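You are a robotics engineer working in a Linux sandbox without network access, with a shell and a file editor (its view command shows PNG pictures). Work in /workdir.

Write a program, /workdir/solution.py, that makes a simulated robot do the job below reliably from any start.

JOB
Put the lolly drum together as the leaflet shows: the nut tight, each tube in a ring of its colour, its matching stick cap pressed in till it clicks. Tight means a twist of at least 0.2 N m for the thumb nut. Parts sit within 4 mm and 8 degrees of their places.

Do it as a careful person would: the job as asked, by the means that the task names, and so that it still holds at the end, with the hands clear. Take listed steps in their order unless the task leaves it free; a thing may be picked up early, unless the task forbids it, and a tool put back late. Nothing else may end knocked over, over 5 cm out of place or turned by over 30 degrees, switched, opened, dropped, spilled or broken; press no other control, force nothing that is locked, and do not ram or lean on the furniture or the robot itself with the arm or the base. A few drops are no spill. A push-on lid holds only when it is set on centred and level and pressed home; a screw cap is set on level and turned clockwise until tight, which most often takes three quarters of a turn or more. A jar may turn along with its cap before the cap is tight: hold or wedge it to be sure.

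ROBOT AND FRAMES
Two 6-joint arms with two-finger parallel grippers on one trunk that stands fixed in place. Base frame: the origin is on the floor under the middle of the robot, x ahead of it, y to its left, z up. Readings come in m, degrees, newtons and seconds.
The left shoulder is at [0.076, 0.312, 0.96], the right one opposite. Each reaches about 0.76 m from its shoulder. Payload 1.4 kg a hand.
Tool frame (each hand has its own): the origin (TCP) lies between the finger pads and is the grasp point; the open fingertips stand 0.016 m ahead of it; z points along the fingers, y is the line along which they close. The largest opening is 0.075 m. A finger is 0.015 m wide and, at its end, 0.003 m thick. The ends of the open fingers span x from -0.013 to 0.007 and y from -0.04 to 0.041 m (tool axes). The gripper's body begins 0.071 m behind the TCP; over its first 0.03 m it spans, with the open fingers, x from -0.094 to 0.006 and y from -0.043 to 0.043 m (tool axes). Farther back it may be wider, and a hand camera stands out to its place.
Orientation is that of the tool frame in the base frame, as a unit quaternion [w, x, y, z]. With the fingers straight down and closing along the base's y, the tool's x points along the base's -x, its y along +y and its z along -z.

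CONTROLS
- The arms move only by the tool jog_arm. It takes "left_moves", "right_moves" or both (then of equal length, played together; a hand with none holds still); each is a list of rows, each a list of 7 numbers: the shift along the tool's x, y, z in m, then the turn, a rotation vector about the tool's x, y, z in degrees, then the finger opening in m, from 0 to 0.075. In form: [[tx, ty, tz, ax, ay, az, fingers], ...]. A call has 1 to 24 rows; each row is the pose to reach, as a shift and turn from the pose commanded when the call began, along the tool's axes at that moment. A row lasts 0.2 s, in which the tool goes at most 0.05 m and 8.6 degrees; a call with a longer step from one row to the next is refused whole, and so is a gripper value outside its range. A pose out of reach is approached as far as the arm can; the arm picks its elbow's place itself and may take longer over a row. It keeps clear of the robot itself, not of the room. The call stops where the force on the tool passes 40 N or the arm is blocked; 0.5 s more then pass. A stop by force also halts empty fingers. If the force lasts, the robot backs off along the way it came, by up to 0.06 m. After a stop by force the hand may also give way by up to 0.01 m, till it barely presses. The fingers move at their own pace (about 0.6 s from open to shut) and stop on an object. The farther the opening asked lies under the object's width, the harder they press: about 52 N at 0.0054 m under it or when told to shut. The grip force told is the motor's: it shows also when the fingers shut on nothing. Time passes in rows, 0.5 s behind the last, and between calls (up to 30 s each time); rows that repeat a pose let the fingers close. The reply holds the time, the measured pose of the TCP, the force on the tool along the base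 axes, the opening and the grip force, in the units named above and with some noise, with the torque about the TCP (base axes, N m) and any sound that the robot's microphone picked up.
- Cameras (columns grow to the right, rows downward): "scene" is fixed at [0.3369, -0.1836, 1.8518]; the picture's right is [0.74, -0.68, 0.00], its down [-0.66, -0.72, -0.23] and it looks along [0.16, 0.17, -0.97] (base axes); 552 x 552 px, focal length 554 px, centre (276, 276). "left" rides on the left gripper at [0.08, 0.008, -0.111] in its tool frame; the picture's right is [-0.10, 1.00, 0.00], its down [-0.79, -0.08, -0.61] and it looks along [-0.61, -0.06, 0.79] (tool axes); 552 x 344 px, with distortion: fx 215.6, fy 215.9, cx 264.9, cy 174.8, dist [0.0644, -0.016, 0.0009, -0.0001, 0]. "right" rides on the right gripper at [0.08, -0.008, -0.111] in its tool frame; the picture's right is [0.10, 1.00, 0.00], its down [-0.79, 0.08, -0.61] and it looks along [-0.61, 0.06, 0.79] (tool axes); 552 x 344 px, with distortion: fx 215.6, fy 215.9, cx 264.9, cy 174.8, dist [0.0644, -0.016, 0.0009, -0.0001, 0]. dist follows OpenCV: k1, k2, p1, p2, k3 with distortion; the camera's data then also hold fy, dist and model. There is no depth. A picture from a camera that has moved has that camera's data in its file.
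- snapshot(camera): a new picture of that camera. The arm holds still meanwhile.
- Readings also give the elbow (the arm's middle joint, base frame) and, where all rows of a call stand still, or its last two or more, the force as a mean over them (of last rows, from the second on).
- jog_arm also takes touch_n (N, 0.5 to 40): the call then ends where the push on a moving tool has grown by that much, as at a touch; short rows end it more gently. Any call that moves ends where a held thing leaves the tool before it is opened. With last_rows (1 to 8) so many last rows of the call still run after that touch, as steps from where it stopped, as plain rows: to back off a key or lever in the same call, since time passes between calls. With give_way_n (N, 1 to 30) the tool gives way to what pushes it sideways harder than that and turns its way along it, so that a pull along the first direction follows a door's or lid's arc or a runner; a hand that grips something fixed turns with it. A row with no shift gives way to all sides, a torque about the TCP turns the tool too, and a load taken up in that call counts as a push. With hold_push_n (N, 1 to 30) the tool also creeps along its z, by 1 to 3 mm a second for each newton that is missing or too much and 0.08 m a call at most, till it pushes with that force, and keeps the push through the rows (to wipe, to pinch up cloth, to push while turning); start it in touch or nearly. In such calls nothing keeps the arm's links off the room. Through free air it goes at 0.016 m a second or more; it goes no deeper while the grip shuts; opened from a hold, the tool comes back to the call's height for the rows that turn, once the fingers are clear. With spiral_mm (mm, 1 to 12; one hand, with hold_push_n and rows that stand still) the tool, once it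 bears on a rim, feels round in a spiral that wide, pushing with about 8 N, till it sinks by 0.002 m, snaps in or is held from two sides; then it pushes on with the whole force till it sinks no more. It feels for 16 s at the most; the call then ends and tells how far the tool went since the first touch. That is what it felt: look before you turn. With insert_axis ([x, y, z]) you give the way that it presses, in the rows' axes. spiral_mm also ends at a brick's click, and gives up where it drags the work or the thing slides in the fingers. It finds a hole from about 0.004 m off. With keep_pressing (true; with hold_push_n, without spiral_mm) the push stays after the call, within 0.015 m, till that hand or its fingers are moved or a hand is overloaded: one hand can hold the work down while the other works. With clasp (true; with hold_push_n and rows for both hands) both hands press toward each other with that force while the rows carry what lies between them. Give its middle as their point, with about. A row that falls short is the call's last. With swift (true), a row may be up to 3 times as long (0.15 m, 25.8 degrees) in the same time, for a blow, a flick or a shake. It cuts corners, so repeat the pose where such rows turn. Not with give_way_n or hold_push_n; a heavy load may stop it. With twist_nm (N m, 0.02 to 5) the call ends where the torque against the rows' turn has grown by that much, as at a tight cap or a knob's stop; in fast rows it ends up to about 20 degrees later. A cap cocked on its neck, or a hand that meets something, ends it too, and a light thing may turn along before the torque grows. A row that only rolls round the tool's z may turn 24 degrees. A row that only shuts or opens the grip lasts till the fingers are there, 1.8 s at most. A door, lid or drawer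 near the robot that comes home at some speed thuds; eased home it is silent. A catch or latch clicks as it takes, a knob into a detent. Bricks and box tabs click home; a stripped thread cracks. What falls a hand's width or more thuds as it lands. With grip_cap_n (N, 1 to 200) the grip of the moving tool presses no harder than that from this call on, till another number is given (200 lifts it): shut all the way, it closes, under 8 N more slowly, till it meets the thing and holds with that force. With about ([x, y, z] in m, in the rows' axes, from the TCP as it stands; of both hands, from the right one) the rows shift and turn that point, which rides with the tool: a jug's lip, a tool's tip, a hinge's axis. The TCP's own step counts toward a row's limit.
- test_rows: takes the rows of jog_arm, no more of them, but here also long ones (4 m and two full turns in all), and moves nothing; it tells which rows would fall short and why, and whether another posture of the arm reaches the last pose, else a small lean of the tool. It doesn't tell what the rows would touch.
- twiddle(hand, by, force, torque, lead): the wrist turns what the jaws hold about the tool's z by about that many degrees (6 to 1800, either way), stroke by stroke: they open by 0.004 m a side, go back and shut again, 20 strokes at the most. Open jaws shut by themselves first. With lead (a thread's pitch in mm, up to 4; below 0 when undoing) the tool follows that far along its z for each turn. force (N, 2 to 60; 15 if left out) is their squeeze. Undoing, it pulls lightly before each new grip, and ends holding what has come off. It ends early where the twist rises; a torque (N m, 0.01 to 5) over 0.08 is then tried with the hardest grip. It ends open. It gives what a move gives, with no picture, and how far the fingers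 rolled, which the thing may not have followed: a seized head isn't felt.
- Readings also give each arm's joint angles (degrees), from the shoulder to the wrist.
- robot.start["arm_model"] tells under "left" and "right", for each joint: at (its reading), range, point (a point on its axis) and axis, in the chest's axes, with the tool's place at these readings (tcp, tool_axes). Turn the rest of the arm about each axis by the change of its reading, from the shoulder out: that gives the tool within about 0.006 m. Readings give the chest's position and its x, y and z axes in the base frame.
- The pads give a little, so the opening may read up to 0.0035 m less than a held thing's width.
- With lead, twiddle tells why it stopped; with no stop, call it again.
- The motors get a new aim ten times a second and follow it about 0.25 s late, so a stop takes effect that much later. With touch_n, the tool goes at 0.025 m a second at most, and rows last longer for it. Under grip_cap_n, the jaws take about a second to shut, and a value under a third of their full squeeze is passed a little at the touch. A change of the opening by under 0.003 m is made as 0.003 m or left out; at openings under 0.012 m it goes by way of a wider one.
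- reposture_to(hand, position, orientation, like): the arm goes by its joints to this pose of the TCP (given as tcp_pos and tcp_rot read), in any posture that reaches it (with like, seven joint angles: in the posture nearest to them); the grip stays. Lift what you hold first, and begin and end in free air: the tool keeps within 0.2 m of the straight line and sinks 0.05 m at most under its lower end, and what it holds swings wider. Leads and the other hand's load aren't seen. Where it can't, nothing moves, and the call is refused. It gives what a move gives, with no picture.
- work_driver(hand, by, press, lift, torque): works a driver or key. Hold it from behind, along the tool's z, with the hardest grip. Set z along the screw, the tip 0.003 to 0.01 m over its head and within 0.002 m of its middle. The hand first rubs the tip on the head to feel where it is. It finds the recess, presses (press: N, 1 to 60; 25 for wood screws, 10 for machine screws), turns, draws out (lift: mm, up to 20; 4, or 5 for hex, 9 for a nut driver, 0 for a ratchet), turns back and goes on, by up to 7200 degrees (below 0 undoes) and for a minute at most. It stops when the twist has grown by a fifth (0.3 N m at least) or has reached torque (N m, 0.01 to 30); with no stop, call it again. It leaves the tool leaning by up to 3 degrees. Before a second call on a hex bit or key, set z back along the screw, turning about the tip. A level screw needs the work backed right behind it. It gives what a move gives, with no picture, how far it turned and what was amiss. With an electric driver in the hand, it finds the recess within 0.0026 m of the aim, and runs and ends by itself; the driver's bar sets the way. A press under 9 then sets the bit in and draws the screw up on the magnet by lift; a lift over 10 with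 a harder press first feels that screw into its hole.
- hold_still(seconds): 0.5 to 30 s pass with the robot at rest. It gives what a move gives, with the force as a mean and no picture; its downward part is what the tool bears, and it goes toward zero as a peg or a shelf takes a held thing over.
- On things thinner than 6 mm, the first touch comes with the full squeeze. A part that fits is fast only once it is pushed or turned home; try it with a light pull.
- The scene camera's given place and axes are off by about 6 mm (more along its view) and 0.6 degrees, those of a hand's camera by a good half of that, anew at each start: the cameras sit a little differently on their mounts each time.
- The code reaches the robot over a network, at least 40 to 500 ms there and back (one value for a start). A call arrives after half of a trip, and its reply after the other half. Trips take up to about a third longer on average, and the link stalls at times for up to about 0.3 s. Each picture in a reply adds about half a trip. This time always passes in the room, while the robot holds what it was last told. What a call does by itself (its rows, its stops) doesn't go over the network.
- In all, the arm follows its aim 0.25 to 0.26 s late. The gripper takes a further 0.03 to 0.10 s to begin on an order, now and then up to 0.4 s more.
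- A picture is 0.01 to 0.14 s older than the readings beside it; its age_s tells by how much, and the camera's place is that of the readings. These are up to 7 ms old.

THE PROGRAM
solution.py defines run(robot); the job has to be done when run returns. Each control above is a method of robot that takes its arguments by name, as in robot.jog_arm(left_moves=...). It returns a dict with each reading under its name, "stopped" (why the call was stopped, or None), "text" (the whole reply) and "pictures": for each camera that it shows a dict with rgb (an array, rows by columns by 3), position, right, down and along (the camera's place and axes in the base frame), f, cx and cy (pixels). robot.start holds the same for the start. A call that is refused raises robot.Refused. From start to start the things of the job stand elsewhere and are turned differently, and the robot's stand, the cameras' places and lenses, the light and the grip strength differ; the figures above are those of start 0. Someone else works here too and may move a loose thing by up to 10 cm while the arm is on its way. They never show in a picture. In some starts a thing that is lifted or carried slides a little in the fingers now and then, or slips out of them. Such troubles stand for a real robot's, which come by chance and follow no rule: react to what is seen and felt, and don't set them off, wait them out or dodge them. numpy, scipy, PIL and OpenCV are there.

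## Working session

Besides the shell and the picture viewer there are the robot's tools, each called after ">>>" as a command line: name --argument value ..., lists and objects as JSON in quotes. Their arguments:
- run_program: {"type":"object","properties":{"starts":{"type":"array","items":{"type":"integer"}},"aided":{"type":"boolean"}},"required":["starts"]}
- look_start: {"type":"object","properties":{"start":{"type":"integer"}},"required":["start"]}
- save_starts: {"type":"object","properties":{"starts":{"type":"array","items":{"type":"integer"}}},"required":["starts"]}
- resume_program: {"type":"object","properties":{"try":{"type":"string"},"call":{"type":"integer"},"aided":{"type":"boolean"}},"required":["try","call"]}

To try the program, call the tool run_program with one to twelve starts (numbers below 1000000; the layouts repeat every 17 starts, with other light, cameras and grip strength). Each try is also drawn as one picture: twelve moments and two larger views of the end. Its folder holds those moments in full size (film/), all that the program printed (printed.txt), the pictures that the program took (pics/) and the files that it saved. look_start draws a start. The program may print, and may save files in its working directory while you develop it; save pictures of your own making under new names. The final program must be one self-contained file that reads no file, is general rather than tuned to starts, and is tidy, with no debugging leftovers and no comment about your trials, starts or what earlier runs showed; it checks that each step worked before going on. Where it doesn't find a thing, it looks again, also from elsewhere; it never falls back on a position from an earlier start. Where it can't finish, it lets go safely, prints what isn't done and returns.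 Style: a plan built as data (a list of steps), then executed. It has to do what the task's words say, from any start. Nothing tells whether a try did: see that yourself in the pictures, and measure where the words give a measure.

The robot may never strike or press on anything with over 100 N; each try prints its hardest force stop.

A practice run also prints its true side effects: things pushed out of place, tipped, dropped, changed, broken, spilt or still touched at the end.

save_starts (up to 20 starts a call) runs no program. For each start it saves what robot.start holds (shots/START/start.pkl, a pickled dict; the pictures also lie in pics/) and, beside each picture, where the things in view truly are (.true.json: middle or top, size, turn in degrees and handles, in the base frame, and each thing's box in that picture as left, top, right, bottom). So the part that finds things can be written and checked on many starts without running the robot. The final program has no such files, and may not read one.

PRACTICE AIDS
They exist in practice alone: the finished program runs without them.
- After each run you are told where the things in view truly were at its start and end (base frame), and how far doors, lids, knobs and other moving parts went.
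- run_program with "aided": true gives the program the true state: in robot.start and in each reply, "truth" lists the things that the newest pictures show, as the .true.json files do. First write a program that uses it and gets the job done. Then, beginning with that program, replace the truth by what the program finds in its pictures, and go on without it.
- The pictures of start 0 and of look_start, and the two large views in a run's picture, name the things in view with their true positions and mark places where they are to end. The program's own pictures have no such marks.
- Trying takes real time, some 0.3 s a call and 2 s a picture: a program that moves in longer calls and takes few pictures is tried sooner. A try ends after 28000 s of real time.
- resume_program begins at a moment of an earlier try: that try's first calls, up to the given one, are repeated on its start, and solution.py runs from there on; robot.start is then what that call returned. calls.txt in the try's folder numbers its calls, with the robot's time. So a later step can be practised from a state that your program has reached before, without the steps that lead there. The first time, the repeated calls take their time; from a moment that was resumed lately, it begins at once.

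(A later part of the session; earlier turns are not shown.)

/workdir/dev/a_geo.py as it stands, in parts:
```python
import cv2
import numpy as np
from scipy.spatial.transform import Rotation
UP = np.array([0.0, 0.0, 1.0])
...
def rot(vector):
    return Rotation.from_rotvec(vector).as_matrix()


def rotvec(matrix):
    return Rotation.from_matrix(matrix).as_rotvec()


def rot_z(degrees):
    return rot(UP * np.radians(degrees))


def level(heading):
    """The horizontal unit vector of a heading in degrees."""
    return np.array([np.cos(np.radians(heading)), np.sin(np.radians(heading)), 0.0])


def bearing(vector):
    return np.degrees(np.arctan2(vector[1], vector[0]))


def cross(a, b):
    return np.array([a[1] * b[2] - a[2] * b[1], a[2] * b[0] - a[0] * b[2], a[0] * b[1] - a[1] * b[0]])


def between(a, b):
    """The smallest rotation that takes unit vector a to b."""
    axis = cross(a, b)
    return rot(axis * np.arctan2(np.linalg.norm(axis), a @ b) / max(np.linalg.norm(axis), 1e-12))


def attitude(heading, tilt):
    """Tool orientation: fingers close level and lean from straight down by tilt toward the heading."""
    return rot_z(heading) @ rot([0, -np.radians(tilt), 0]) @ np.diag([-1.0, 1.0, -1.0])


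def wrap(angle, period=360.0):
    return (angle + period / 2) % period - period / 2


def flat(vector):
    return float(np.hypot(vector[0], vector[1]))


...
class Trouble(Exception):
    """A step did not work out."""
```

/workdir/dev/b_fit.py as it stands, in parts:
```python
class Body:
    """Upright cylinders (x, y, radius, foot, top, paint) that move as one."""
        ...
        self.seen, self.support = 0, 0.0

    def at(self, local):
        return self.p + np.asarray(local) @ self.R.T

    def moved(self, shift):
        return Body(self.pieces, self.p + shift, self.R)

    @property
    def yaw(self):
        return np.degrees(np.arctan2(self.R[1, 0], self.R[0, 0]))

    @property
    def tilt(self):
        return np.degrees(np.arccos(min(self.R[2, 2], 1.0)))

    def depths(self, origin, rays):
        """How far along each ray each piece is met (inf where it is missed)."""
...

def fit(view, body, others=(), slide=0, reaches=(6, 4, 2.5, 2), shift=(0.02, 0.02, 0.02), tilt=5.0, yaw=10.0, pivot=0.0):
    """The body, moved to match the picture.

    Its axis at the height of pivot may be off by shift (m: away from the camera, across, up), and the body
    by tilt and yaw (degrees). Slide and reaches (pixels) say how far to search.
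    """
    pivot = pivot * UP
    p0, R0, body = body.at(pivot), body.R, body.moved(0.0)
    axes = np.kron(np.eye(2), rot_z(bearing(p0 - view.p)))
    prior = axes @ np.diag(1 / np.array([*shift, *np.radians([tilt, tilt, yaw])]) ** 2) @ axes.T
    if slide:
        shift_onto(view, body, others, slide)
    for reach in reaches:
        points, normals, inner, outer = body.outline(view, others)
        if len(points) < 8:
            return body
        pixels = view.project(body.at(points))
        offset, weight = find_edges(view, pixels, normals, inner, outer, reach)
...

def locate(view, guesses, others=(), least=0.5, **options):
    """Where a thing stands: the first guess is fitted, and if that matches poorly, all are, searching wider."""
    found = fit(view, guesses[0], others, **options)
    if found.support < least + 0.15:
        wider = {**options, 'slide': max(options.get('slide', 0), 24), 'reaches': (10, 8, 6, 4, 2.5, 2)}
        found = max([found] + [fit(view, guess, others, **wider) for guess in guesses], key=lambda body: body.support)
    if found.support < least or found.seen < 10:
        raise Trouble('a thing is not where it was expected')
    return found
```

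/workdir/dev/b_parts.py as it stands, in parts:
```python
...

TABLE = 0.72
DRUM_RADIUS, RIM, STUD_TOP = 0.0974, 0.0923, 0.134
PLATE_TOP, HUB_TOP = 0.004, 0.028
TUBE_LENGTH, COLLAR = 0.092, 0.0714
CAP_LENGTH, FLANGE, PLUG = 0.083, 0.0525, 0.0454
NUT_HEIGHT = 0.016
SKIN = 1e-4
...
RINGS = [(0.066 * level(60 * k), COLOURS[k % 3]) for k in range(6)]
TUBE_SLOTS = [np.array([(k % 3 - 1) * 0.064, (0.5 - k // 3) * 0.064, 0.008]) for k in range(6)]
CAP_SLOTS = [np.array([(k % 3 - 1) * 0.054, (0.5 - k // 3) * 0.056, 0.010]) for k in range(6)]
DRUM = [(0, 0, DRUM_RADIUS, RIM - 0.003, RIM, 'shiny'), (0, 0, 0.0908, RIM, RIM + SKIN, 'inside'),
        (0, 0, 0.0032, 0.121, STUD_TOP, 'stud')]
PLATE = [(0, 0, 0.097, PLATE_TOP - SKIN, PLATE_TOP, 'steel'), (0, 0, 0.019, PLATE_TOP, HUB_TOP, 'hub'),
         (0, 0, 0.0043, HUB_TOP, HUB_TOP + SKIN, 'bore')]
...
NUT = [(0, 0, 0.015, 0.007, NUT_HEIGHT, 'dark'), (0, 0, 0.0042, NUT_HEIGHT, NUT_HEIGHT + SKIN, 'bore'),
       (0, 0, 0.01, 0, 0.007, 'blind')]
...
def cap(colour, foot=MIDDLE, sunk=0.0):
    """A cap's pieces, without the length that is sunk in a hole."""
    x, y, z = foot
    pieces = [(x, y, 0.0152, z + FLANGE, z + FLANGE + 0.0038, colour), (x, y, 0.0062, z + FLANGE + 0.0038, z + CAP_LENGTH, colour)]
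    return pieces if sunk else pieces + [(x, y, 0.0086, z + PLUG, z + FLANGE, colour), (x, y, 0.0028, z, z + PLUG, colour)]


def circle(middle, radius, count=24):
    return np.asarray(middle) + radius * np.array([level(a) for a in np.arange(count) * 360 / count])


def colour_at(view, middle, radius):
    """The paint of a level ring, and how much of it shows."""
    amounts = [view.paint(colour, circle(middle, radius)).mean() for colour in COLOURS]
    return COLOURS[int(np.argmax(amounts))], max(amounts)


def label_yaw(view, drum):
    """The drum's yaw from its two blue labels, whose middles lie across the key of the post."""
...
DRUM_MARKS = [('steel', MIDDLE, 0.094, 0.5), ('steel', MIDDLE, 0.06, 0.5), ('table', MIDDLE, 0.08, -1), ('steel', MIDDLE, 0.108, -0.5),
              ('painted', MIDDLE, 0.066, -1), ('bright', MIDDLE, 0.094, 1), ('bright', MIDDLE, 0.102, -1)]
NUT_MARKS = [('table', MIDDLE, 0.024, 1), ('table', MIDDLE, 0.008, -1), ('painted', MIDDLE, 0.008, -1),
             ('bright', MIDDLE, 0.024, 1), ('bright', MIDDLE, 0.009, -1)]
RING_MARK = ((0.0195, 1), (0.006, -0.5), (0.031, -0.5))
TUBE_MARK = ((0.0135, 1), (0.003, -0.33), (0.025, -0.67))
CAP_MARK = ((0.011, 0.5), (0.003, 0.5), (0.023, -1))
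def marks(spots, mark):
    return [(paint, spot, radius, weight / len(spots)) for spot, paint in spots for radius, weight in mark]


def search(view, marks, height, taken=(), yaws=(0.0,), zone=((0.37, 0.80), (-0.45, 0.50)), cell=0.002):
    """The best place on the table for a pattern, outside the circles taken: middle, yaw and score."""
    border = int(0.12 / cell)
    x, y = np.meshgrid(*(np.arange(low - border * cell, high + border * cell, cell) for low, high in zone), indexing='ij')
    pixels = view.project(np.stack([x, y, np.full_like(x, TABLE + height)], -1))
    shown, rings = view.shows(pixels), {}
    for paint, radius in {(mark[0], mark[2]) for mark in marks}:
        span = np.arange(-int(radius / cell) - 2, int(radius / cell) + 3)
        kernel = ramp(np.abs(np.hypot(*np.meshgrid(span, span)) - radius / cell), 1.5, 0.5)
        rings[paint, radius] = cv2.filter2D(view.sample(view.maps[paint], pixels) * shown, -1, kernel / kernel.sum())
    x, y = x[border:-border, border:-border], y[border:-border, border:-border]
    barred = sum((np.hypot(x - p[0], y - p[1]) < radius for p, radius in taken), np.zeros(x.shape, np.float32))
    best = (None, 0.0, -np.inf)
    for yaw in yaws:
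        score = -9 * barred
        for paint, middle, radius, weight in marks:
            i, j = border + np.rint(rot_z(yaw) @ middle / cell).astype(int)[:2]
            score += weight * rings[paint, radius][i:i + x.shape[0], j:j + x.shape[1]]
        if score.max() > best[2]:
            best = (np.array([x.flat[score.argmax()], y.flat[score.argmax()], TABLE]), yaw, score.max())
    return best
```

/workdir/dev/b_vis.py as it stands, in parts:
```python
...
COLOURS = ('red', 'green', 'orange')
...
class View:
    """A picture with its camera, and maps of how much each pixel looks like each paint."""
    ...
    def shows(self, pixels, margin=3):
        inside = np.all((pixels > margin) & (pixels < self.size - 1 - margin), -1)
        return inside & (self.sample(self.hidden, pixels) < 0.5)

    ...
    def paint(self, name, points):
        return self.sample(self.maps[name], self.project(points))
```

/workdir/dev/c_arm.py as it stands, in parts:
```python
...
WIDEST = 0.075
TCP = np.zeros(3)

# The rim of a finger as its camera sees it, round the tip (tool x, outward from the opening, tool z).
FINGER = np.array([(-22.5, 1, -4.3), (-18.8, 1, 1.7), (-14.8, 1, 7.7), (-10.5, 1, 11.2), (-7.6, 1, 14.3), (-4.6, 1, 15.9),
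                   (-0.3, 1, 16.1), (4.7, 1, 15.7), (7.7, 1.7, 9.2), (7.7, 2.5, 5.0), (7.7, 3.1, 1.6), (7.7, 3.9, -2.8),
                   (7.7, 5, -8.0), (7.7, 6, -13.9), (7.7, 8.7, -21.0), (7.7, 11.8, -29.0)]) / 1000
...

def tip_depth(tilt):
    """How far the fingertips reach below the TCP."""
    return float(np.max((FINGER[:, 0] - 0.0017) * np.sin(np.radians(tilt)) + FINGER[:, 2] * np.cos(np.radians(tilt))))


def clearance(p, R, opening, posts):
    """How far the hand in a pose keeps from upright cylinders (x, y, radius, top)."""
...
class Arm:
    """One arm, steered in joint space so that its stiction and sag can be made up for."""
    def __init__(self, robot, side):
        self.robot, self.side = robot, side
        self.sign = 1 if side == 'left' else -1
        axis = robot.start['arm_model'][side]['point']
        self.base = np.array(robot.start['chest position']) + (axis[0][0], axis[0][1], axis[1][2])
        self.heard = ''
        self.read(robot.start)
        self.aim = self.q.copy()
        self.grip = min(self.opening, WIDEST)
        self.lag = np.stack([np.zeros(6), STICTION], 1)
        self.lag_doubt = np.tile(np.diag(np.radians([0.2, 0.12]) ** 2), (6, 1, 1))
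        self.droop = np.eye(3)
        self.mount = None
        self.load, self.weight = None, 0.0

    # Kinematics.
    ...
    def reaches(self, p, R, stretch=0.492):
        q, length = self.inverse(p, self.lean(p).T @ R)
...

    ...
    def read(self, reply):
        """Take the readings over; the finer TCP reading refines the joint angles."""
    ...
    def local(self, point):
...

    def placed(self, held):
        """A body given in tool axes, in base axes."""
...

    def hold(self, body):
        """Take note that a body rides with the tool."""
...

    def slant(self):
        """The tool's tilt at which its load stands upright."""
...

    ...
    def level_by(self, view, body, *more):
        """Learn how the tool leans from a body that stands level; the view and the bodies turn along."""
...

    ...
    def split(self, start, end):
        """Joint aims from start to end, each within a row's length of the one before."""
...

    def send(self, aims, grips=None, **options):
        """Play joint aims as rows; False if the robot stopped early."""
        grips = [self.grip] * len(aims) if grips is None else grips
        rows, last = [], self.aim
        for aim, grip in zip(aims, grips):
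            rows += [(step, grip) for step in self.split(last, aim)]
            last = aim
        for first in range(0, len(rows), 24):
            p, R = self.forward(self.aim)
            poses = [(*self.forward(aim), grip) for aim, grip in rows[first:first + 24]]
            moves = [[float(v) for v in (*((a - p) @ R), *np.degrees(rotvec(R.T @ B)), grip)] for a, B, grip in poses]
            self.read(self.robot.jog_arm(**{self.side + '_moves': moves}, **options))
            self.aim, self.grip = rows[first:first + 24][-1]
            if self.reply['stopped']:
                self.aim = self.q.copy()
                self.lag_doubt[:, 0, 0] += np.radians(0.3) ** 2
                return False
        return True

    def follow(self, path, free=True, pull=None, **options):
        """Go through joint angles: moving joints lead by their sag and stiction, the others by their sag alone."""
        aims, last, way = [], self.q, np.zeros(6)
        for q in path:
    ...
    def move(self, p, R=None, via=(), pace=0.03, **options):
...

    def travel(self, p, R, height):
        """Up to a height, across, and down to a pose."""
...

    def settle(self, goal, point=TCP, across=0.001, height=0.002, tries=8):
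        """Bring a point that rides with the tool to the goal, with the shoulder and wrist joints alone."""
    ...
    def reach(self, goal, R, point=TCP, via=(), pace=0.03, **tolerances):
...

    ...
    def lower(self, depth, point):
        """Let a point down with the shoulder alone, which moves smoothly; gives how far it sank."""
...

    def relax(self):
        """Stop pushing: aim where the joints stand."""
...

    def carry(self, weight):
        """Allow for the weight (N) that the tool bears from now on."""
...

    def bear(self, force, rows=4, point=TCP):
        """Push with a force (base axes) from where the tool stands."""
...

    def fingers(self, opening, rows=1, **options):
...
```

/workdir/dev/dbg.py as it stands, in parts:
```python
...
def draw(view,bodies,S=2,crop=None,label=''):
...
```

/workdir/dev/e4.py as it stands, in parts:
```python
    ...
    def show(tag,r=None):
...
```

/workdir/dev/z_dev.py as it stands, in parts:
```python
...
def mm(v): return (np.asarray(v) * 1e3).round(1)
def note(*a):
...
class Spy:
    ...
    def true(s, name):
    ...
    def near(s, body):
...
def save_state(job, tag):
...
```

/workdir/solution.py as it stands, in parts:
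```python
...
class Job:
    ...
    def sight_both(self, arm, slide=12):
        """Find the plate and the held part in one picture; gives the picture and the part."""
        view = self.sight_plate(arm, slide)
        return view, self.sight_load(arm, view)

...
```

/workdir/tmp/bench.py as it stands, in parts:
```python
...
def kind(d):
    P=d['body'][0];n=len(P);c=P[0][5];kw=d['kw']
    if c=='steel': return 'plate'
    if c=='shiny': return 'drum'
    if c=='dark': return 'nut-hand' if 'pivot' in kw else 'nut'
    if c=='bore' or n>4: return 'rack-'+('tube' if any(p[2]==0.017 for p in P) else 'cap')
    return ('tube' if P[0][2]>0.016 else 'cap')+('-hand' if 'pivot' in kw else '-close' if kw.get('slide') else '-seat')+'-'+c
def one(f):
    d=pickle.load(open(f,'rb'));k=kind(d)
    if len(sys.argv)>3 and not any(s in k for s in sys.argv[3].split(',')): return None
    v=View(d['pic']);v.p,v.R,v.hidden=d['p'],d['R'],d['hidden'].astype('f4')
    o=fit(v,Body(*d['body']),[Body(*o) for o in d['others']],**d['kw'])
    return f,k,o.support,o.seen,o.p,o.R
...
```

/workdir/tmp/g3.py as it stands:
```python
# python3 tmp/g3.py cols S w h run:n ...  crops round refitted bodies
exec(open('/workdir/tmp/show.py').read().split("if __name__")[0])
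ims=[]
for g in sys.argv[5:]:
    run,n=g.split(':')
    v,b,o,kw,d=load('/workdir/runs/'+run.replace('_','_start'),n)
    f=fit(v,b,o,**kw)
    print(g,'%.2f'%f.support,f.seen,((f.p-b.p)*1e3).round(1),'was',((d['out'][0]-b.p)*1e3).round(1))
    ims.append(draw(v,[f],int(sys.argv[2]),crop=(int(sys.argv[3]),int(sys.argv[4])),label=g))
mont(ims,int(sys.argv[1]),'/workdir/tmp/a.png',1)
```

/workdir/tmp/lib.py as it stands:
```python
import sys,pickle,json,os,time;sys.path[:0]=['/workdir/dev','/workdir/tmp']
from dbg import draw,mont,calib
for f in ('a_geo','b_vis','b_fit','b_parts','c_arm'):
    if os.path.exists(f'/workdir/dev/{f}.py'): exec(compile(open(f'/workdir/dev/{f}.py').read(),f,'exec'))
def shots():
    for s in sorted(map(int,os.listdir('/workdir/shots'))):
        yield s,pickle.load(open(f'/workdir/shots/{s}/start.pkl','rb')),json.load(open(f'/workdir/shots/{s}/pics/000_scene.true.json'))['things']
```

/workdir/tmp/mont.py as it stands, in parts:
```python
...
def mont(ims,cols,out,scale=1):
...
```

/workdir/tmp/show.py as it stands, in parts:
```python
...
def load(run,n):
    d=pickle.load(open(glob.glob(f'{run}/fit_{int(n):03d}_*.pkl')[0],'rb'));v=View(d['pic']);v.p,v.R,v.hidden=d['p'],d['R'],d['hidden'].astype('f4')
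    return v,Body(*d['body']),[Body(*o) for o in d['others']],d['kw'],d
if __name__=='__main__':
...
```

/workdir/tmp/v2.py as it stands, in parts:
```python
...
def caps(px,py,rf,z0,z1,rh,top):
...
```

```bash
cd /workdir && python3 - <<'EOF'
s=open('/workdir/dev/b_parts.py').read()
s=s.replace("CAP_LENGTH, FLANGE, PLUG = 0.083, 0.0525, 0.0454","CAP_LENGTH, FLANGE, PLUG = 0.083, 0.0563, 0.046")
s=s.replace("""    pieces = [(x, y, 0.0152, z + FLANGE, z + FLANGE + 0.0038, colour), (x, y, 0.0062, z + FLANGE + 0.0038, z + CAP_LENGTH, colour)]
    return pieces if sunk else pieces + [(x, y, 0.0086, z + PLUG, z + FLANGE, colour), (x, y, 0.0028, z, z + PLUG, colour)]""",
"""    pieces = [(x, y, 0.0153, z + FLANGE - 0.003, z + FLANGE, colour), (x, y, 0.0062, z + FLANGE, z + CAP_LENGTH - 0.0022, colour),
              (x, y, 0.004, z + CAP_LENGTH - 0.0022, z + CAP_LENGTH, colour)]
    return pieces if sunk else pieces + [(x, y, 0.0086, z + PLUG, z + FLANGE - 0.003, colour), (x, y, 0.0027, z + 0.0008, z + PLUG, colour)]""")
open('/workdir/dev/b_parts.py','w').write(s)
EOF
cat > tmp/g6.py <<'EOF'
exec(open('/workdir/tmp/show.py').read().split("if __name__")[0])
R=pickle.load(open('/workdir/tmp/bench_base.pkl','rb'))
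for name in sys.argv[1:]:
  rows=[]
  for r in [r for r in R if r[1].startswith(name)][::2]:
    d=pickle.load(open(r[0],'rb'));v=View(d['pic']);v.p,v.R,v.hidden=d['p'],d['R'],d['hidden'].astype('f4')
    b,o,kw=Body(*d['body']),[Body(*o) for o in d['others']],d['kw']
    if 'cap' in name: b.pieces=cap(b.pieces[0][5],sunk=0 if 'hand' in name else 1)
    f0=fit(v,b,o,**kw)
    if 'hand' not in name: rows.append((f0.support,f0.seen,*(f0.p-d['out'][0])*1e3));continue
    piv=kw['pivot']*UP;c=b.at(piv);away=level(bearing(c-v.p));axis=cross(UP,away);best=None
    for th in (0,-10,10):
        Rr=rot(axis*np.radians(th))@b.R
        f=fit(v,Body(b.pieces,c-Rr@piv,Rr),o,**{**kw,'tilt':8.0,'slide':16,'shift':(0.008,0.002,0.008),'reaches':(6,4,4,2.5,2,2)})
        if best is None or f.support>best.support+0.02: best=f
    f=best
    rows.append((f0.support,f0.seen,(f0.at(piv)-c)[2]*1e3,f.support,np.degrees(rotvec(f.R@b.R.T))@axis,(f.at(piv)-c)@away*1e3,(f.at(piv)-c)[2]*1e3,(f.p-f0.p)@away*1e3))
  a=np.array(rows);print(name,len(a));print(np.percentile(a,[0,10,50,90,100],axis=0).round(2))
EOF
python3 tmp/g6.py cap-hand cap-close cap-seat tube-hand nut-hand
```

```text
cap-hand 88
[[  0.59  16.    -3.93   0.68 -17.64  -7.26  -6.29 -10.01]
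 [  0.63  32.    -1.74   0.77 -11.89  -2.82  -3.66  -5.64]
 [  0.78  46.5   -0.32   0.85  -2.69  -0.76  -0.72   3.84]
 [  0.85  79.     1.     0.96   3.36   2.97   2.51  14.24]
 [  0.94  93.     2.54   0.99   8.11   6.63   4.13  17.42]]
cap-close 26
[[ 0.84 60.   -0.57 -6.83 -3.44]
 [ 0.9  61.5  -0.48 -0.13 -0.18]
 [ 0.93 68.5  -0.32  0.01 -0.01]
 [ 0.99 80.   -0.1   0.1   0.49]
 [ 1.   82.   -0.02  0.19  0.89]]
cap-seat 22
[[ 0.8  25.   -0.12 -0.03 -0.04]
 [ 0.81 30.   -0.09 -0.02  0.02]
 [ 0.85 38.   -0.06  0.01  0.2 ]
 [ 0.91 42.9  -0.04  0.04  0.5 ]
 [ 0.91 45.   -0.01  0.05  0.59]]
tube-hand 97
[[  0.38  68.   -12.59   0.61  -9.54  -5.47 -14.64  -9.78]
 [  0.58  91.6   -9.66   0.75  -2.86  -1.14 -14.    -0.38]
 [  0.81 125.    -0.13   0.83  -1.02   0.15  -0.16   0.23]
 [  0.87 144.     0.68   0.88  -0.19   6.63   0.9    4.74]
 [  0.92 159.     2.98   0.92  10.6   10.95   2.96  19.74]]
nut-hand 30
[[ 0.11  5.   -4.39  0.37 -2.4  -3.45 -4.54 -5.58]
 [ 0.25 16.9  -0.44  0.47 -0.45 -3.13 -3.67 -4.11]
 [ 0.8  40.    0.93  0.87  2.06 -1.37  1.96 -2.27]
 [ 0.92 45.    1.82  0.96  6.68  0.84  3.45  0.08]
 [ 0.96 46.    2.48  1.    8.67  2.37  4.32  2.72]]
```

```bash
cd /workdir && for s in 20 23 12; do echo "## $s"; grep "pressed\|cap sits\|STOP" runs/019_start$s/log.txt | sed 's/  */ /g; s/\[[0-9]* [0-9]*s\] //; s/pressed //; s/stopped in row.*/STOP/' | tr '\n' ';' | sed 's/cap sits\([^;]*\);/ => \1\n/g' | cut -c1-560; done
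```

```text
## 20
8 [-0.5 1.2 -8.2] [ 2.2 -1.6 9.3];12 [ -0.6 0.7 -10.1] [ 0. -0.2 15.6];16 [ -1.1 0.9 -11.4] [-4.6 2.6 18.3];19 [ -2.8 2. -14.6] [-0.7 1.3 22.4]; =>  [-0.1 -0. 0.1] T [ 0.2 -1.4 2. ] tilt 0
8 [-1.9 0.4 -8. ] [ 0.6 -0.1 10.1];12 [-1.8 -0.1 -9.6] [ 0.8 -0.8 14.2];16 [ -3.3 0.1 -11.7] [-3.5 1.8 17.1]; =>  [ 0.2 0.3 -0.7] T [-0.5 0.4 2. ] tilt 0
8 [-1.6 0.4 -6.5] [ 0.8 -0.6 10.2];12 [-2. 0.1 -7.9] [-3.6 1.8 12.2];16 [-2.5 0.5 -9.9] [-4.7 1.8 16.5]; =>  [-0. 0. -0.2] T [0.7 0.2 2. ] tilt 0
8 [-1.5 1.9 -3.1] [-1.2 -0.3 9.7];12 [-1.6 2.2 -4.1] [ 1.1 -0.6 14.7];16 [-1.9 2.4 -5. ] [ 1.5 -1.9 19. ];19 [-2.1 2.4 -5.7] [ 0.5 -1.7 21.4];22 [-3.4 3.2 -7.3] [-2.1 1.4 23.1];25 [-4.2 3.6 -8.8] [ 1.1 -1.7 26.5];28 [ -5.8 4.6 -13.9] [-0.7 -0.5 27.8];12 [-1.6 2.3 -4.8] [ 0.2 -1.3 17.4];20 [-3.3 3.5 -7.5] [ 1.2 -1.3 22.1];26 [ -4.6 4. -11.1] [ 1.4 -2.2 28.6];STOP STOP;32 [-1. 0.7 -2.1] [ 0.2 -0.3 4.8]; =>  [0.1 0.1 0.6] T [ 0.3 -0.2 3. ] tilt 0
8 [-0.2 -1.7 -9.7] [ 2.4 -1. 8.9];12 [ -0.1 -1.3 -11.5] [ 0.8 -0.8 13.4]; =>  [-0.3 -0.3 -1. ] T [-0.5 -0.4 2. ] tilt 0
8 [-2.1 0.3 -6.7] [ 0.7 -1.3 9.1];12 [-2.6 0.3 -7.9] [-0.6 0.4 13.9];16 [-2.9 -0. -8.8] [-1. 0.7 18.4];19 [ -2.6 0.6 -10.4] [ 1. -0.4 21.1]; =>  [ 0. 0.1 -0.6] T [-0.2 0.4 2. ] tilt 0
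## 23
8 [ 0.3 1.6 -6.9] [-2.1 0.8 10.2];12 [-0.2 1.4 -8.3] [ 0.4 0.6 15.4];16 [-0.5 1.7 -9.4] [-4. 2.3 17.9];19 [ -0.9 2.3 -10.3] [-6.1 4.4 21.7];22 [ -2.8 3.4 -14. ] [-4.4 3.4 24.4];STOP STOP;25 [ 2.9 -0.6 -6. ] [ 0.7 -1.2 3.9];STOP STOP;28 [ 1.9 -0.8 -7.5] [-3.6 2.3 4.2]; =>  [-0.1 0.1 0.2] T [ 0.3 -1.1 2. ] tilt 0
8 [-1.1 -0.3 -8.3] [ 1.2 0.1 10.2];12 [-1.3 -0.1 -9.5] [-4.7 3.7 14.6];16 [ -2.1 0.3 -11.3] [ 0.4 0.4 19.5]; =>  [-0.2 -0.1 -1. ] T [-1.4 -0.2 2. ] tilt 0
8 [-1.2 0.9 -6.9] [ 1.8 -0.8 12.3];12 [-1. 1.3 -8. ] [-1.6 0.9 15.3];16 [-1.5 2. -9. ] [-1.6 0.7 19.8];19 [ -2.7 2.8 -11.4] [-1.9 0.6 23. ]; =>  [ 0.1 0.2 -0.2] T [-0.3 0.1 2. ] tilt 0
8 [-2.3 -0.2 -7.6] [ 0.7 -0.5 10.8];12 [-2. 0.4 -9.2] [ 0.3 -0.5 14.2]; =>  [-0.5 -0.3 -1.5] T [-1.7 -0.1 2. ] tilt 0
8 [-2.2 -0.4 -6.8] [ 2.1 -1.6 11.5];12 [-2. -0.3 -7.3] [ 3.1 -1.1 15.4];16 [-1.8 0.3 -8. ] [-3.8 1.5 17.1];19 [-2.1 0.6 -8.6] [-2.2 0.1 21.3];22 [ -3.2 0.8 -10.1] [-2.5 0.7 24.2];25 [ -5.6 2.2 -14.1] [-0.8 -0.2 26.8]; =>  [-0.1 -0. -1. ] T [-0.6 0.2 2. ] tilt 0
8 [-2.6 0.3 -5.1] [ 2. -1.6 10.4];12 [-2.4 0.7 -5.7] [ 2.9 -1.9 15.7];16 [-2.5 0.7 -6.4] [-2.1 1.1 17.7];19 [-3.5 1.8 -8.3] [ 1.7 -1.7 22.5]; =>  [-0. 0.1 -1.6] T [-1.3 0.1 2. ] tilt 0
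## 12
8 [-0.1 1. -7.3] [ 0.5 -0.8 8.9];12 [-0.2 0.9 -8.3] [-4.8 3. 14.4];16 [ -0.6 2.1 -10. ] [-6.7 3.9 17.7]; =>  [ 0.2 0.4 -0.2] T [0.7 0.9 2. ] tilt 0
8 [-0.6 0.1 -7.2] [ 4. -2.5 9.4];12 [-1.1 0.5 -9.3] [-0.2 0.1 14.7]; =>  [-0.2 -0.2 -0.9] T [0.4 0.8 2. ] tilt 0
8 [-2. -1.7 -6.6] [-2.6 2. 8.3];12 [-2.4 -1.1 -8.3] [-2.1 1.1 15. ]; =>  [-0.1 -0.1 -0.9] T [-0.7 0.1 2. ] tilt 0
8 [-0.6 0.1 -6. ] [-2.5 1.4 8.2];12 [-1.3 0.1 -7.6] [ 3. -2.1 13.9]; =>  [-0.2 -0.2 -0.4] T [-0.3 -1.1 2. ] tilt 0
8 [-0.9 0. -5.2] [ 1.7 -0.1 10.2];12 [-1.2 -0.1 -5.7] [-1.9 1.3 13.9];16 [-1.1 0.5 -6. ] [ 0.4 0.5 18.1];19 [-1.1 0.8 -6.3] [-3.6 1.5 20. ];22 [-1.3 1.2 -6.7] [-4.9 1.6 23.5];25 [-3.2 3.2 -9.3] [-2.3 1.7 25.3]; =>  [0.2 0.4 0.2] T [0.6 0.2 2. ] tilt 0
8 [-0.2 1.4 -5.7] [-2.5 1.6 8.7];12 [-0.2 1.7 -6.1] [-2.6 0.9 13.1];16 [ 0.1 2.1 -6.6] [-4.5 2.5 16.3];19 [-0. 2.2 -7. ] [-2.9 1.3 21.1];22 [-0.2 2.8 -7.4] [-1.6 0.7 24.5];25 [-1.7 3.8 -9.8] [-2.3 1.9 26. ]; =>  [-0. 0. -1.4] T [-0.7 0.1 2. ] tilt 0
```

```bash
cd /workdir && sed -n 356,362p runs/014_start7/calls.txt | cut -c1-900; sed -n 12,15p runs/018_start12/calls.txt | cut -c1-700; grep -n "lifted" -B3 -A1 dev/e10.py | head -20
```

```text
356 640.6 s jog_arm
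357 641.6 s jog_arm
358 643.0 s jog_arm
359 645.8 s jog_arm
360 651.2 s jog_arm
361 652.0 s jog_arm
362 652.0 s snapshot
12 24.3 s jog_arm
13 26.4 s jog_arm
14 26.5 s snapshot
15 27.6 s jog_arm
34-        arm.fingers(0.0); note('shut', arm.opening, mm(arm.p - item.p - grip), arm.force)
35-        held = Body(tube(colour), arm.local(item.p), arm.R.T)
36-        held.p[1] -= arm.local(item.p + grip)[1]
37:        arm.move(arm.p + 0.05 * UP, pace=0.01); note('lifted', arm.opening, arm.force)
38-        R = attitude(h2, tilt)
```

```bash
cd /workdir
cat > tmp/g7.py <<'EOF'
exec(open('/workdir/tmp/lib.py').read())
st=pickle.load(open('/workdir/shots/0/start.pkl','rb'))
class Rb: start=st
L=Arm(Rb,'left');print(L.base)
for z in (0.744,0.785,0.83):
  for tilt in (30,40,50,54,58,62,70):
    d=0.3
    while L.reaches(L.base*(1,1,0)+(d,0,z),attitude(0,tilt),0.5): d+=0.002
    cam=(attitude(0,tilt)@np.array([.08,0,-.111]))[2]+z-TABLE
    print(z,tilt,'reach %.3f'%d,'x %.3f'%(d+L.base[0]),'camera over table %.3f'%cam)
import collections
for s,st,T in shots():
    if s<17: print(s,[(t['name'][:9],np.round(t['centre'][:2],2).tolist()) for t in T if not any(w in t['name'] for w in ('lolly tube','stick cap'))])
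EOF
python3 tmp/g7.py | cut -c1-260; grep "survey plate" runs/019_start16/log.txt
```

```text
[0.0601 0.3001 0.96  ]
0.744 30 reach 0.300 x 0.360 camera over table 0.080
0.744 40 reach 0.300 x 0.360 camera over table 0.058
0.744 50 reach 0.300 x 0.360 camera over table 0.034
0.744 54 reach 0.300 x 0.360 camera over table 0.025
0.744 58 reach 0.300 x 0.360 camera over table 0.015
0.744 62 reach 0.300 x 0.360 camera over table 0.005
0.744 70 reach 0.300 x 0.360 camera over table -0.013
0.785 30 reach 0.600 x 0.660 camera over table 0.121
0.785 40 reach 0.300 x 0.360 camera over table 0.099
0.785 50 reach 0.300 x 0.360 camera over table 0.075
0.785 54 reach 0.300 x 0.360 camera over table 0.066
0.785 58 reach 0.300 x 0.360 camera over table 0.056
0.785 62 reach 0.300 x 0.360 camera over table 0.046
0.785 70 reach 0.300 x 0.360 camera over table 0.028
0.83 30 reach 0.592 x 0.652 camera over table 0.166
0.83 40 reach 0.300 x 0.360 camera over table 0.144
0.83 50 reach 0.300 x 0.360 camera over table 0.120
0.83 54 reach 0.300 x 0.360 camera over table 0.111
0.83 58 reach 0.300 x 0.360 camera over table 0.101
0.83 62 reach 0.300 x 0.360 camera over table 0.091
0.83 70 reach 0.300 x 0.360 camera over table 0.073
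0 [('lolly dru', [0.62, 0.06]), ('drum plat', [0.66, 0.32]), ('thumb nut', [0.45, 0.04]), ('stick hol', [0.47, 0.27])]
1 [('lolly dru', [0.62, 0.05]), ('drum plat', [0.68, 0.31]), ('thumb nut', [0.46, -0.02]), ('stick hol', [0.47, 0.27])]
2 [('lolly dru', [0.61, 0.04]), ('drum plat', [0.66, 0.32]), ('thumb nut', [0.42, 0.02]), ('stick hol', [0.47, 0.3])]
3 [('lolly dru', [0.6, 0.05]), ('drum plat', [0.65, 0.31]), ('thumb nut', [0.42, -0.08]), ('stick hol', [0.46, 0.28])]
4 [('lolly dru', [0.6, 0.03]), ('drum plat', [0.67, 0.28]), ('thumb nut', [0.42, 0.03]), ('tube hold', [0.48, -0.22])]
5 [('lolly dru', [0.57, 0.04]), ('drum plat', [0.66, 0.27]), ('thumb nut', [0.43, 0.05]), ('stick hol', [0.47, 0.25])]
6 [('lolly dru', [0.61, 0.04]), ('drum plat', [0.67, 0.28]), ('thumb nut', [0.46, -0.06]), ('stick hol', [0.48, 0.28])]
7 [('lolly dru', [0.59, 0.06]), ('drum plat', [0.66, 0.29]), ('thumb nut', [0.42, 0.03]), ('stick hol', [0.48, 0.27])]
8 [('lolly dru', [0.59, 0.04]), ('drum plat', [0.66, 0.3]), ('thumb nut', [0.43, 0.06]), ('stick hol', [0.48, 0.26])]
9 [('lolly dru', [0.59, 0.04]), ('drum plat', [0.65, 0.27]), ('thumb nut', [0.45, 0.12]), ('stick hol', [0.46, 0.27])]
10 [('lolly dru', [0.57, 0.05]), ('drum plat', [0.65, 0.3]), ('thumb nut', [0.44, -0.01]), ('stick hol', [0.47, 0.26])]
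11 [('lolly dru', [0.6, 0.05]), ('drum plat', [0.67, 0.32]), ('thumb nut', [0.43, 0.05]), ('stick hol', [0.45, 0.26])]
12 [('lolly dru', [0.61, 0.06]), ('drum plat', [0.66, 0.31]), ('thumb nut', [0.47, 0.0]), ('stick hol', [0.47, 0.28])]
13 [('lolly dru', [0.59, 0.06]), ('drum plat', [0.67, 0.3]), ('thumb nut', [0.44, -0.04]), ('tube hold', [0.48, -0.22])]
14 [('lolly dru', [0.6, 0.05]), ('drum plat', [0.66, 0.28]), ('thumb nut', [0.43, -0.03]), ('stick hol', [0.48, 0.3])]
15 [('lolly dru', [0.59, 0.04]), ('drum plat', [0.67, 0.27]), ('thumb nut', [0.46, 0.04]), ('stick hol', [0.48, 0.31])]
16 [('lolly dru', [0.6, 0.05]), ('drum plat', [0.63, 0.33]), ('thumb nut', [0.45, -0.03]), ('stick hol', [0.46, 0.27])]
[3 5s] survey plate [648. 330. 720.] -90.0 0.91
[416 733s] survey plate [482.  -4. 720.] -93.02420790739899 0.58
[423 745s] survey plate [482.  -4. 720.] -93.02420790739899 0.58
```

```bash
cd /workdir && cat > tmp/g7.py <<'EOF'
exec(open('/workdir/tmp/lib.py').read())
st=pickle.load(open('/workdir/shots/0/start.pkl','rb'))
class Rb: start=st
L=Arm(Rb,'left')
for z in (0.744,0.785,0.83):
  row=[]
  for tilt in (30,40,46,50,54,58,62,70):
    row.append('%d:%s'%(tilt,'/'.join('%.3f'%(max(d for d in np.arange(0.4,0.9,0.002) if L.reaches(L.base*(1,1,0)+(d,0,z),attitude(0,tilt),s))+.06) for s in (0.492,0.499))))
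  print(z,*row)
EOF
python3 tmp/g7.py; python3 - <<'EOF'
import json
for s in (0,5,9):
  print([(t['name'],t['centre'],t.get('size')) for t in json.load(open(f'/workdir/shots/{s}/pics/000_scene.true.json'))['things'] if 'lolly t' not in t['name'] and 'cap' not in t['name']])
EOF
ls runs/019_start22/film; ls runs/019_start22/pics | head -20
```

```text
0.744 30:0.652/0.660 40:0.692/0.698 46:0.712/0.720 50:0.726/0.732 54:0.738/0.744 58:0.748/0.756 62:0.758/0.766 70:0.772/0.780
0.785 30:0.650/0.656 40:0.690/0.698 46:0.712/0.720 50:0.726/0.734 54:0.740/0.746 58:0.752/0.758 62:0.762/0.768 70:0.778/0.786
0.83 30:0.642/0.650 40:0.684/0.692 46:0.708/0.716 50:0.724/0.730 54:0.738/0.744 58:0.750/0.758 62:0.762/0.768 70:0.782/0.788
[('lolly drum', [0.617, 0.057, 0.787], [0.19, 0.19, 0.134]), ('drum plate', [0.658, 0.321, 0.734], [0.194, 0.194, 0.028]), ('thumb nut', [0.446, 0.043, 0.728], [0.03, 0.03, 0.016]), ('stick holder', [0.471, 0.274, 0.747], [0.16, 0.104, 0.055])]
[('lolly drum', [0.568, 0.042, 0.787], [0.19, 0.19, 0.134]), ('drum plate', [0.658, 0.266, 0.734], [0.194, 0.194, 0.028]), ('thumb nut', [0.432, 0.05, 0.728], [0.03, 0.03, 0.016]), ('stick holder', [0.473, 0.246, 0.747], [0.16, 0.104, 0.055])]
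[('lolly drum', [0.592, 0.045, 0.787], [0.19, 0.19, 0.134]), ('drum plate', [0.653, 0.272, 0.734], [0.194, 0.194, 0.028]), ('thumb nut', [0.45, 0.122, 0.728], [0.03, 0.03, 0.016]), ('stick holder', [0.464, 0.274, 0.747], [0.16, 0.104, 0.055])]
00_0s.png
01_17s.png
02_25s.png
03_37s.png
04_55s.png
05_71s.png
06_87s.png
07_104s.png
08_123s.png
09_139s.png
10_150s.png
11_161s.png
000_left.json
000_left.png
000_right.json
000_right.png
000_scene.json
000_scene.png
003_scene.json
003_scene.png
006_right.json
006_right.png
010_left.json
010_left.png
012_left.json
012_left.png
013_scene.json
013_scene.png
019_scene.json
019_scene.png
022_right.json
022_right.png
```

```bash
cd /workdir && cat > tmp/g8.py <<'EOF'
exec(open('/workdir/tmp/show.py').read().split("if __name__")[0])
R=pickle.load(open('/workdir/tmp/bench_base.pkl','rb'))
rows=[];ims=[]
for r in [r for r in R if r[1].startswith('cap-hand')]:
    d=pickle.load(open(r[0],'rb'))
    b,o,kw=Body(*d['body']),[Body(*o) for o in d['others']],d['kw']
    if b.p[2]-o[0].p[2]<0.045: continue
    v=View(d['pic']);v.p,v.R,v.hidden=d['p'],d['R'],d['hidden'].astype('f4')
    b.pieces=cap(b.pieces[0][5])
    f0=fit(v,b,o,**kw)
    piv=kw['pivot']*UP;c=b.at(piv);away=level(bearing(c-v.p));axis=cross(UP,away);best=None
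    for th in (0,-10,10):
        Rr=rot(axis*np.radians(th))@b.R
        f=fit(v,Body(b.pieces,c-Rr@piv,Rr),o,**{**kw,'tilt':8.0,'slide':16,'shift':(0.008,0.002,0.008),'reaches':(6,4,4,2.5,2,2)})
        if best is None or f.support>best.support+0.02: best=f
    f=best
    rows.append((f0.support,f0.seen,(f0.at(piv)-c)[2]*1e3,f.support,np.degrees(rotvec(f.R@b.R.T))@axis,(f.at(piv)-c)@away*1e3,(f.at(piv)-c)[2]*1e3,(f.p-f0.p)@away*1e3))
    if len(rows)%9==1: ims.append(draw(v,[f0],4,crop=(280,520),label='%.2f'%f0.support))
a=np.array(rows);print(len(a));print(np.percentile(a,[0,10,50,90,100],axis=0).round(2))
mont(ims[:5],5,'/workdir/tmp/a.png',1)
EOF
python3 tmp/g8.py
```

```text
44
[[  0.54  37.    -3.93   0.68 -17.64  -7.26  -6.77 -10.01]
 [  0.6   42.3   -2.     0.78 -13.75  -3.86  -4.65  -5.57]
 [  0.76  59.5   -0.13   0.9   -1.74   2.03  -2.5    5.61]
 [  0.89  86.7    0.98   0.97   3.57   5.46   2.63  15.14]
 [  0.94 105.     1.82   0.99   6.88   6.32   4.62  17.42]]
```

View /workdir/tmp/a.png

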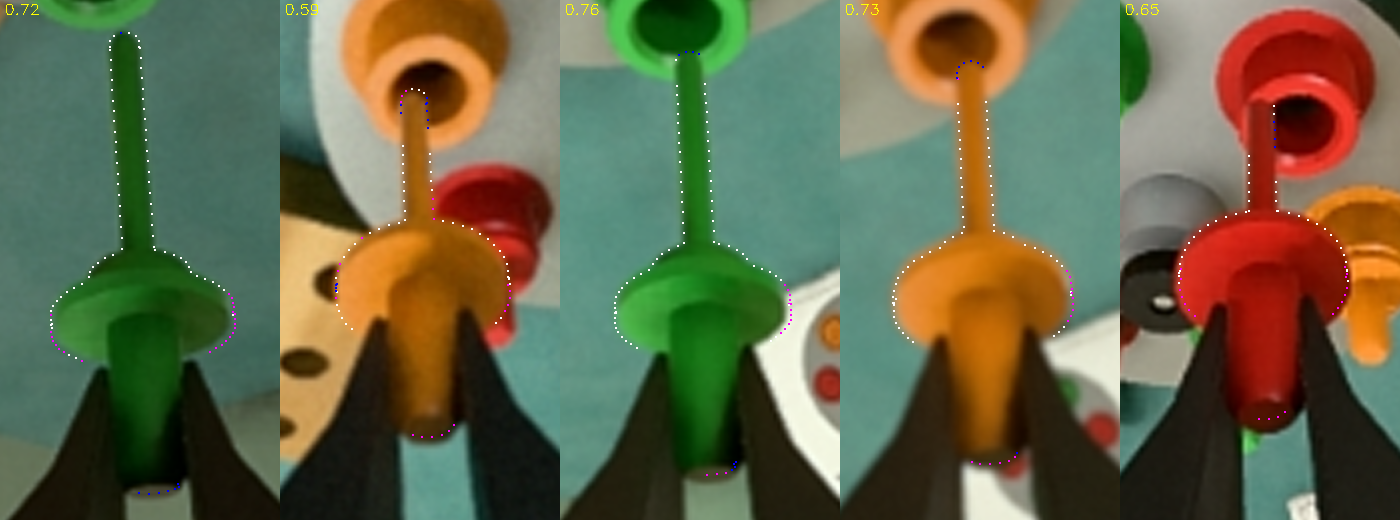

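```bash
cd /workdir && python3 - <<'EOF'
import re
def sub(path, old, new):
    s=open(path).read(); assert s.count(old)==1,(path,old,s.count(old)); open(path,'w').write(s.replace(old,new))
f='/workdir/dev/b_fit.py'
sub(f,"""    @property
    def yaw(self):""","""    def turned(self, turn, pivot=0.0):
        \"\"\"The body, turned about the point of its axis at the height of pivot.\"\"\"
        return Body(self.pieces, self.at(pivot * UP) - turn @ self.R @ (pivot * UP), turn @ self.R)

    @property
    def yaw(self):""")
sub(f,"""    Its axis at the height of pivot may be off by shift (m: away from the camera, across, up), and the body
    by tilt and yaw (degrees). Slide and reaches (pixels) say how far to search.""",
"""    Its axis at the height of pivot may be off by shift (m), and the body by turn (degrees); both are given for the
    level line of sight, the level line across it and the upright. Slide and reaches (pixels) say how far to search.""")
sub(f,"shift=(0.02, 0.02, 0.02), tilt=5.0, yaw=10.0, pivot=0.0):","shift=(0.02, 0.02, 0.02), turn=(5, 5, 10), pivot=0.0):")
sub(f,"np.radians([tilt, tilt, yaw])","np.radians(turn)")
sub(f,"raise Trouble('a thing is not where it was expected')","raise Trouble('a thing does not show where it was expected')")
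f='/workdir/dev/c_arm.py'
sub(f,'''def tip_depth(tilt):
    """How far the fingertips reach below the TCP."""
    return float(np.max((FINGER[:, 0] - 0.0017) * np.sin(np.radians(tilt)) + FINGER[:, 2] * np.cos(np.radians(tilt))))
''','''def tip_depth(tilt):
    """How far the fingertips reach below the TCP."""
    return -(attitude(0, tilt) @ TIP)[2]
''')
sub(f,"TCP = np.zeros(3)\n","TCP, TIP = np.zeros(3), np.array([0.003, 0.0, 0.0157])\n")
sub(f,"        self.load, self.weight = None, 0.0\n","        self.load, self.source, self.weight = None, None, 0.0\n")
sub(f,"""            if self.reply['stopped']:
                self.aim = self.q.copy()
                self.lag_doubt[:, 0, 0] += np.radians(0.3) ** 2
                return False
        return True
""","""            if self.reply['stopped']:
                self.aim = self.q.copy()
                self.lag_doubt[:, 0, 0] += np.radians(0.3) ** 2
            if self.load is not None and self.opening < 0.005:
                raise Trouble(f'a part has slipped out of the {self.side} hand')
            if self.reply['stopped']:
                return False
        return True
""")
f='/workdir/tmp/show.py'
sub(f,"    return v,Body(*d['body'])","    kw=d['kw']\n    if 'tilt' in kw or 'yaw' in kw: t=kw.pop('tilt',5);kw['turn']=(t,t,kw.pop('yaw',10))\n    return v,Body(*d['body'])")
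sub('/workdir/tmp/bench.py',"    o=fit(v,","    kw=d['kw']\n    if 'tilt' in kw or 'yaw' in kw: t=kw.pop('tilt',5);kw['turn']=(t,t,kw.pop('yaw',10))\n    o=fit(v,")
EOF
cp dev/d_job.py old/d_job_019.py
cat > dev/d_job.py <<'EOF'
# ---------------------------------------------------------------- the job

CLEAR = 0.96
HALF_TURN = np.arange(-180, 0, 3.0)
WIDE = dict(slide=60, reaches=(10, 8, 6, 4, 2.5, 2))
UPRIGHT = (0.3, 0.3, 0.01)
TUBE_SEAT = PLATE_TOP - COLLAR
MOUTH = TUBE_SEAT + TUBE_LENGTH
CAP_SEAT = MOUTH - 0.0515
STUD_TIP = (STUD_TOP - RIM) * UP
TIGHT = 0.42

# Where a part is set down anew after it has caught, in units of the step.
DITHER = [np.zeros(3), np.zeros(3)] + [level(135 * k) * (1 + k // 4 * 0.6) for k in range(16)]

# The two kinds of part that stand in racks.
KINDS = {
    'tubes': dict(make=tube, slots=TUBE_SLOTS, sunk=0.034, length=TUBE_LENGTH, seat=TUBE_SEAT,
                  tips=(0.004, 0, COLLAR + 0.0025), width=0.032, opening=0.052,
                  mark=TUBE_MARK, mark_height=0.1, half=(0.0975, 0.065), block=0.0423, hole=0.0137),
    'caps': dict(make=cap, slots=CAP_SLOTS, sunk=0.045, length=CAP_LENGTH, seat=CAP_SEAT,
                 tips=(0, 0, FLANGE + 0.003), width=0.011, opening=0.036,
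                 mark=CAP_MARK, mark_height=0.067, half=(0.08, 0.052), block=0.056, hole=0.0036)}


class Job:
    """What is known of the things on the table, and the steps of the work."""

    def __init__(self, robot):
        self.robot = robot
        self.left, self.right = Arm(robot, 'left'), Arm(robot, 'right')
        self.things = {}
        self.stock = {}
        self.filled = {'tubes': [], 'caps': []}
        self.taken = None
        self.done = set()
        self.aside = 0.0

    # What stands where.

    def rack(self, name, but=None):
        """The parts that stand in a rack and its empty holes, as one body."""
        kind, rack, pieces = KINDS[name], self.things[name], []
        for k, slot in enumerate(kind['slots']):
            if k not in self.stock[name]:
                pieces.append((*slot[:2], kind['hole'], kind['block'] - SKIN, kind['block'], 'bore'))
            elif k != but:
                pieces += kind['make'](self.stock[name][k], slot, kind['sunk'])
        return Body(pieces, rack.p, rack.R)

    def seated(self, name, ring):
        """A tube or cap as it sits in its ring."""
        (spot, colour), kind = RINGS[ring], KINDS[name]
        return Body(kind['make'](colour, sunk=COLLAR - SKIN), self.things['plate'].at(spot + kind['seat'] * UP))

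    def assembly(self, but=None):
        """The plate with all that is mounted on it, as one body."""
        pieces = PLATE + [(0, 0, 0.015, HUB_TOP, HUB_TOP + NUT_HEIGHT + 0.005, 'blind')] * ('nut' in self.done)
        for name, kind in KINDS.items():
            for ring in self.filled[name]:
                if (name, ring) != but:
                    pieces = pieces + kind['make'](RINGS[ring][1], RINGS[ring][0] + kind['seat'] * UP, COLLAR - SKIN)
        return Body(pieces, self.things['plate'].p, self.things['plate'].R)

    def posts(self):
        """Upright cylinders (x, y, radius, top) round the things on the table."""
        drum = self.things['plate' if 'plate' in self.done else 'drum'].p
        found = [(*drum[:2], DRUM_RADIUS, TABLE + RIM + PLATE_TOP), (*drum[:2], 0.019, TABLE + 0.137)]
        for name, kind in KINDS.items():
            for k, slot in enumerate(kind['slots']):
                spot = self.things[name].at(slot)
                found.append((*spot[:2], 0.04, TABLE + kind['block']))
                if k in self.stock[name]:
                    found.append((*spot[:2], 0.017, TABLE + slot[2] + kind['length']))
            for ring in self.filled[name]:
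                spot = self.things['plate'].at(RINGS[ring][0])
                found.append((*spot[:2], 0.017, TABLE + RIM + kind['seat'] + kind['length']))
        return np.array(found)

    def choose(self, arm, spot, opening, tilts, also=lambda heading, tilt: True):
        """The heading and tilt with which a hand best works at a spot: steep, roomy and within reach."""
        ahead, posts, options = bearing(spot - arm.base), self.posts(), []
        posts = posts[np.hypot(*(posts[:, :2] - spot[:2]).T) > 0.01]
        for tilt in tilts:
            for turn in np.arange(-90, 91, 7.5):
                R = attitude(ahead + turn, tilt)
                if arm.reaches(spot, R, stretch=0.5):
                    strained = not (arm.reaches(spot + 0.04 * UP, R) and also(ahead + turn, tilt))
                    lack = max(0.015 - clearance(spot, R, opening, posts), 0.0)
                    options.append((tilt + 0.1 * abs(turn - self.aside) + 1500 * lack + 60 * strained, ahead + turn, tilt, lack))
        if not options:
            raise Trouble(f'the {arm.side} arm cannot reach')
        note('choose', arm.side, mm(spot), np.round(min(options)[:3]), 'lack', mm(min(options)[3]), 'ahead', round(ahead))  #DEV
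        return min(options)[1:3]

    # Looking.

    def other(self, arm):
        return self.left if arm is self.right else self.right

    @staticmethod
    def park(arm):
        """Take a hand out of the way; one that holds a part stays over the table."""
        spot = np.array([0.24, 0.52 * arm.sign, 0.99] if arm.load is None else [0.45, 0.44 * arm.sign, 0.99])
        if flat(arm.p - spot) > 0.03:
            arm.travel(spot, attitude(30 * arm.sign, 0 if arm.load is None else arm.slant()), 0.99)

    def outlooks(self):
        """Pictures of the whole table: from the scene camera, then from the free hands."""
        self.park(self.left)
        self.park(self.right)
        for _ in range(2):
            if not NOSCENE:  #DEV
                yield View(self.robot.snapshot(camera='scene')['pictures']['scene'])
        for arm in (self.left, self.right):
            if arm.load is None:
                arm.grip = WIDEST
                arm.travel(np.array([0.4, 0.14 * arm.sign, 1.03]), attitude(0, 8), 1.03)
                view = arm.view()
                self.park(arm)
                yield view

    def survey(self):
        """Find all things on the table, looking again and from elsewhere for those that do not show."""
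        outlooks, taken = tee(self.outlooks(), 1)[0], []

        def find(name, pieces, pattern, height, least, radius, yaws=(0.0,), zone=WHOLE_TABLE, plausible=lambda view, body: True):
            for view in copy(outlooks):
                p, yaw, score = search(view, pattern, height, [(spot, r + radius) for spot, r in taken], yaws, zone)
                note('survey', name, mm(p), round(yaw), round(score, 2))  #DEV
                if score > least and plausible(view, Body(pieces, p, rot_z(yaw))):
                    taken.append((p, radius))
                    self.things[name] = Body(pieces, p, rot_z(yaw))
                    return view
            raise Trouble(f'the {name} cannot be found')

        if 'plate' in self.done:
            find('plate', PLATE, marks(RINGS, RING_MARK), RIM + PLATE_TOP, 0.25, 0.09, self.things['plate'].yaw + 90 + HALF_TURN)
            self.things['plate'].p += RIM * UP
        else:
            find('drum', DRUM, DRUM_MARKS, RIM, 0.6, 0.09)
            if self.left.load is None:
                find('plate', PLATE, marks(RINGS, RING_MARK), PLATE_TOP, 0.4, 0.09, HALF_TURN)
        for name, kind in KINDS.items():
            slots, mark, height = kind['slots'], kind['mark'], kind['mark_height']

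            def colours(view, rack):
                return [colour_at(view, rack.at((*slot[:2], height)), mark[0][0]) for slot in slots]

            if name not in self.stock:
                view = find(name, [], marks([(slot, 'painted') for slot in slots], mark), height, 0.2, 0.055, HALF_TURN,
                            plausible=lambda view, rack: sorted(colours(view, rack)) == sorted(2 * COLOURS))
                self.stock[name] = dict(enumerate(colours(view, self.things[name])))
            else:
                rack, spots = self.things[name], [(slots[k], colour) for k, colour in self.stock[name].items() if (name, k) != self.taken]
                if spots:
                    find(name, [], marks(spots, mark), height, 0.2, 0.055, rack.yaw + np.arange(-45, 46, 3.0) * (len(spots) > 2),
                         rack.p[:2, None] + (-0.13, 0.13))
        if 'nut' not in self.done and self.left.load is None:
            find('nut', NUT, NUT_MARKS, NUT_HEIGHT, 0.6, 0.012)

    def watch(self, arm, spot):
        """Set a free hand's camera where it sees a spot from its own side of the table."""
        heading = bearing(spot - arm.base) - arm.sign * (30 + self.aside / 2)
        poses = [(np.array([*(spot - back * level(heading))[:2], TABLE + 0.225]), attitude(heading, tilt))
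                 for tilt in (35, 27, 19) for back in (0.15, 0.18, 0.21)]
        p, R = next((pose for pose in poses if arm.reaches(*pose)), poses[0])
        arm.grip = WIDEST
        if flat(arm.p - p) > 0.03:
            arm.travel(p, R, CLEAR)
        return arm.view()

    def plate_in(self, view, slide, others=()):
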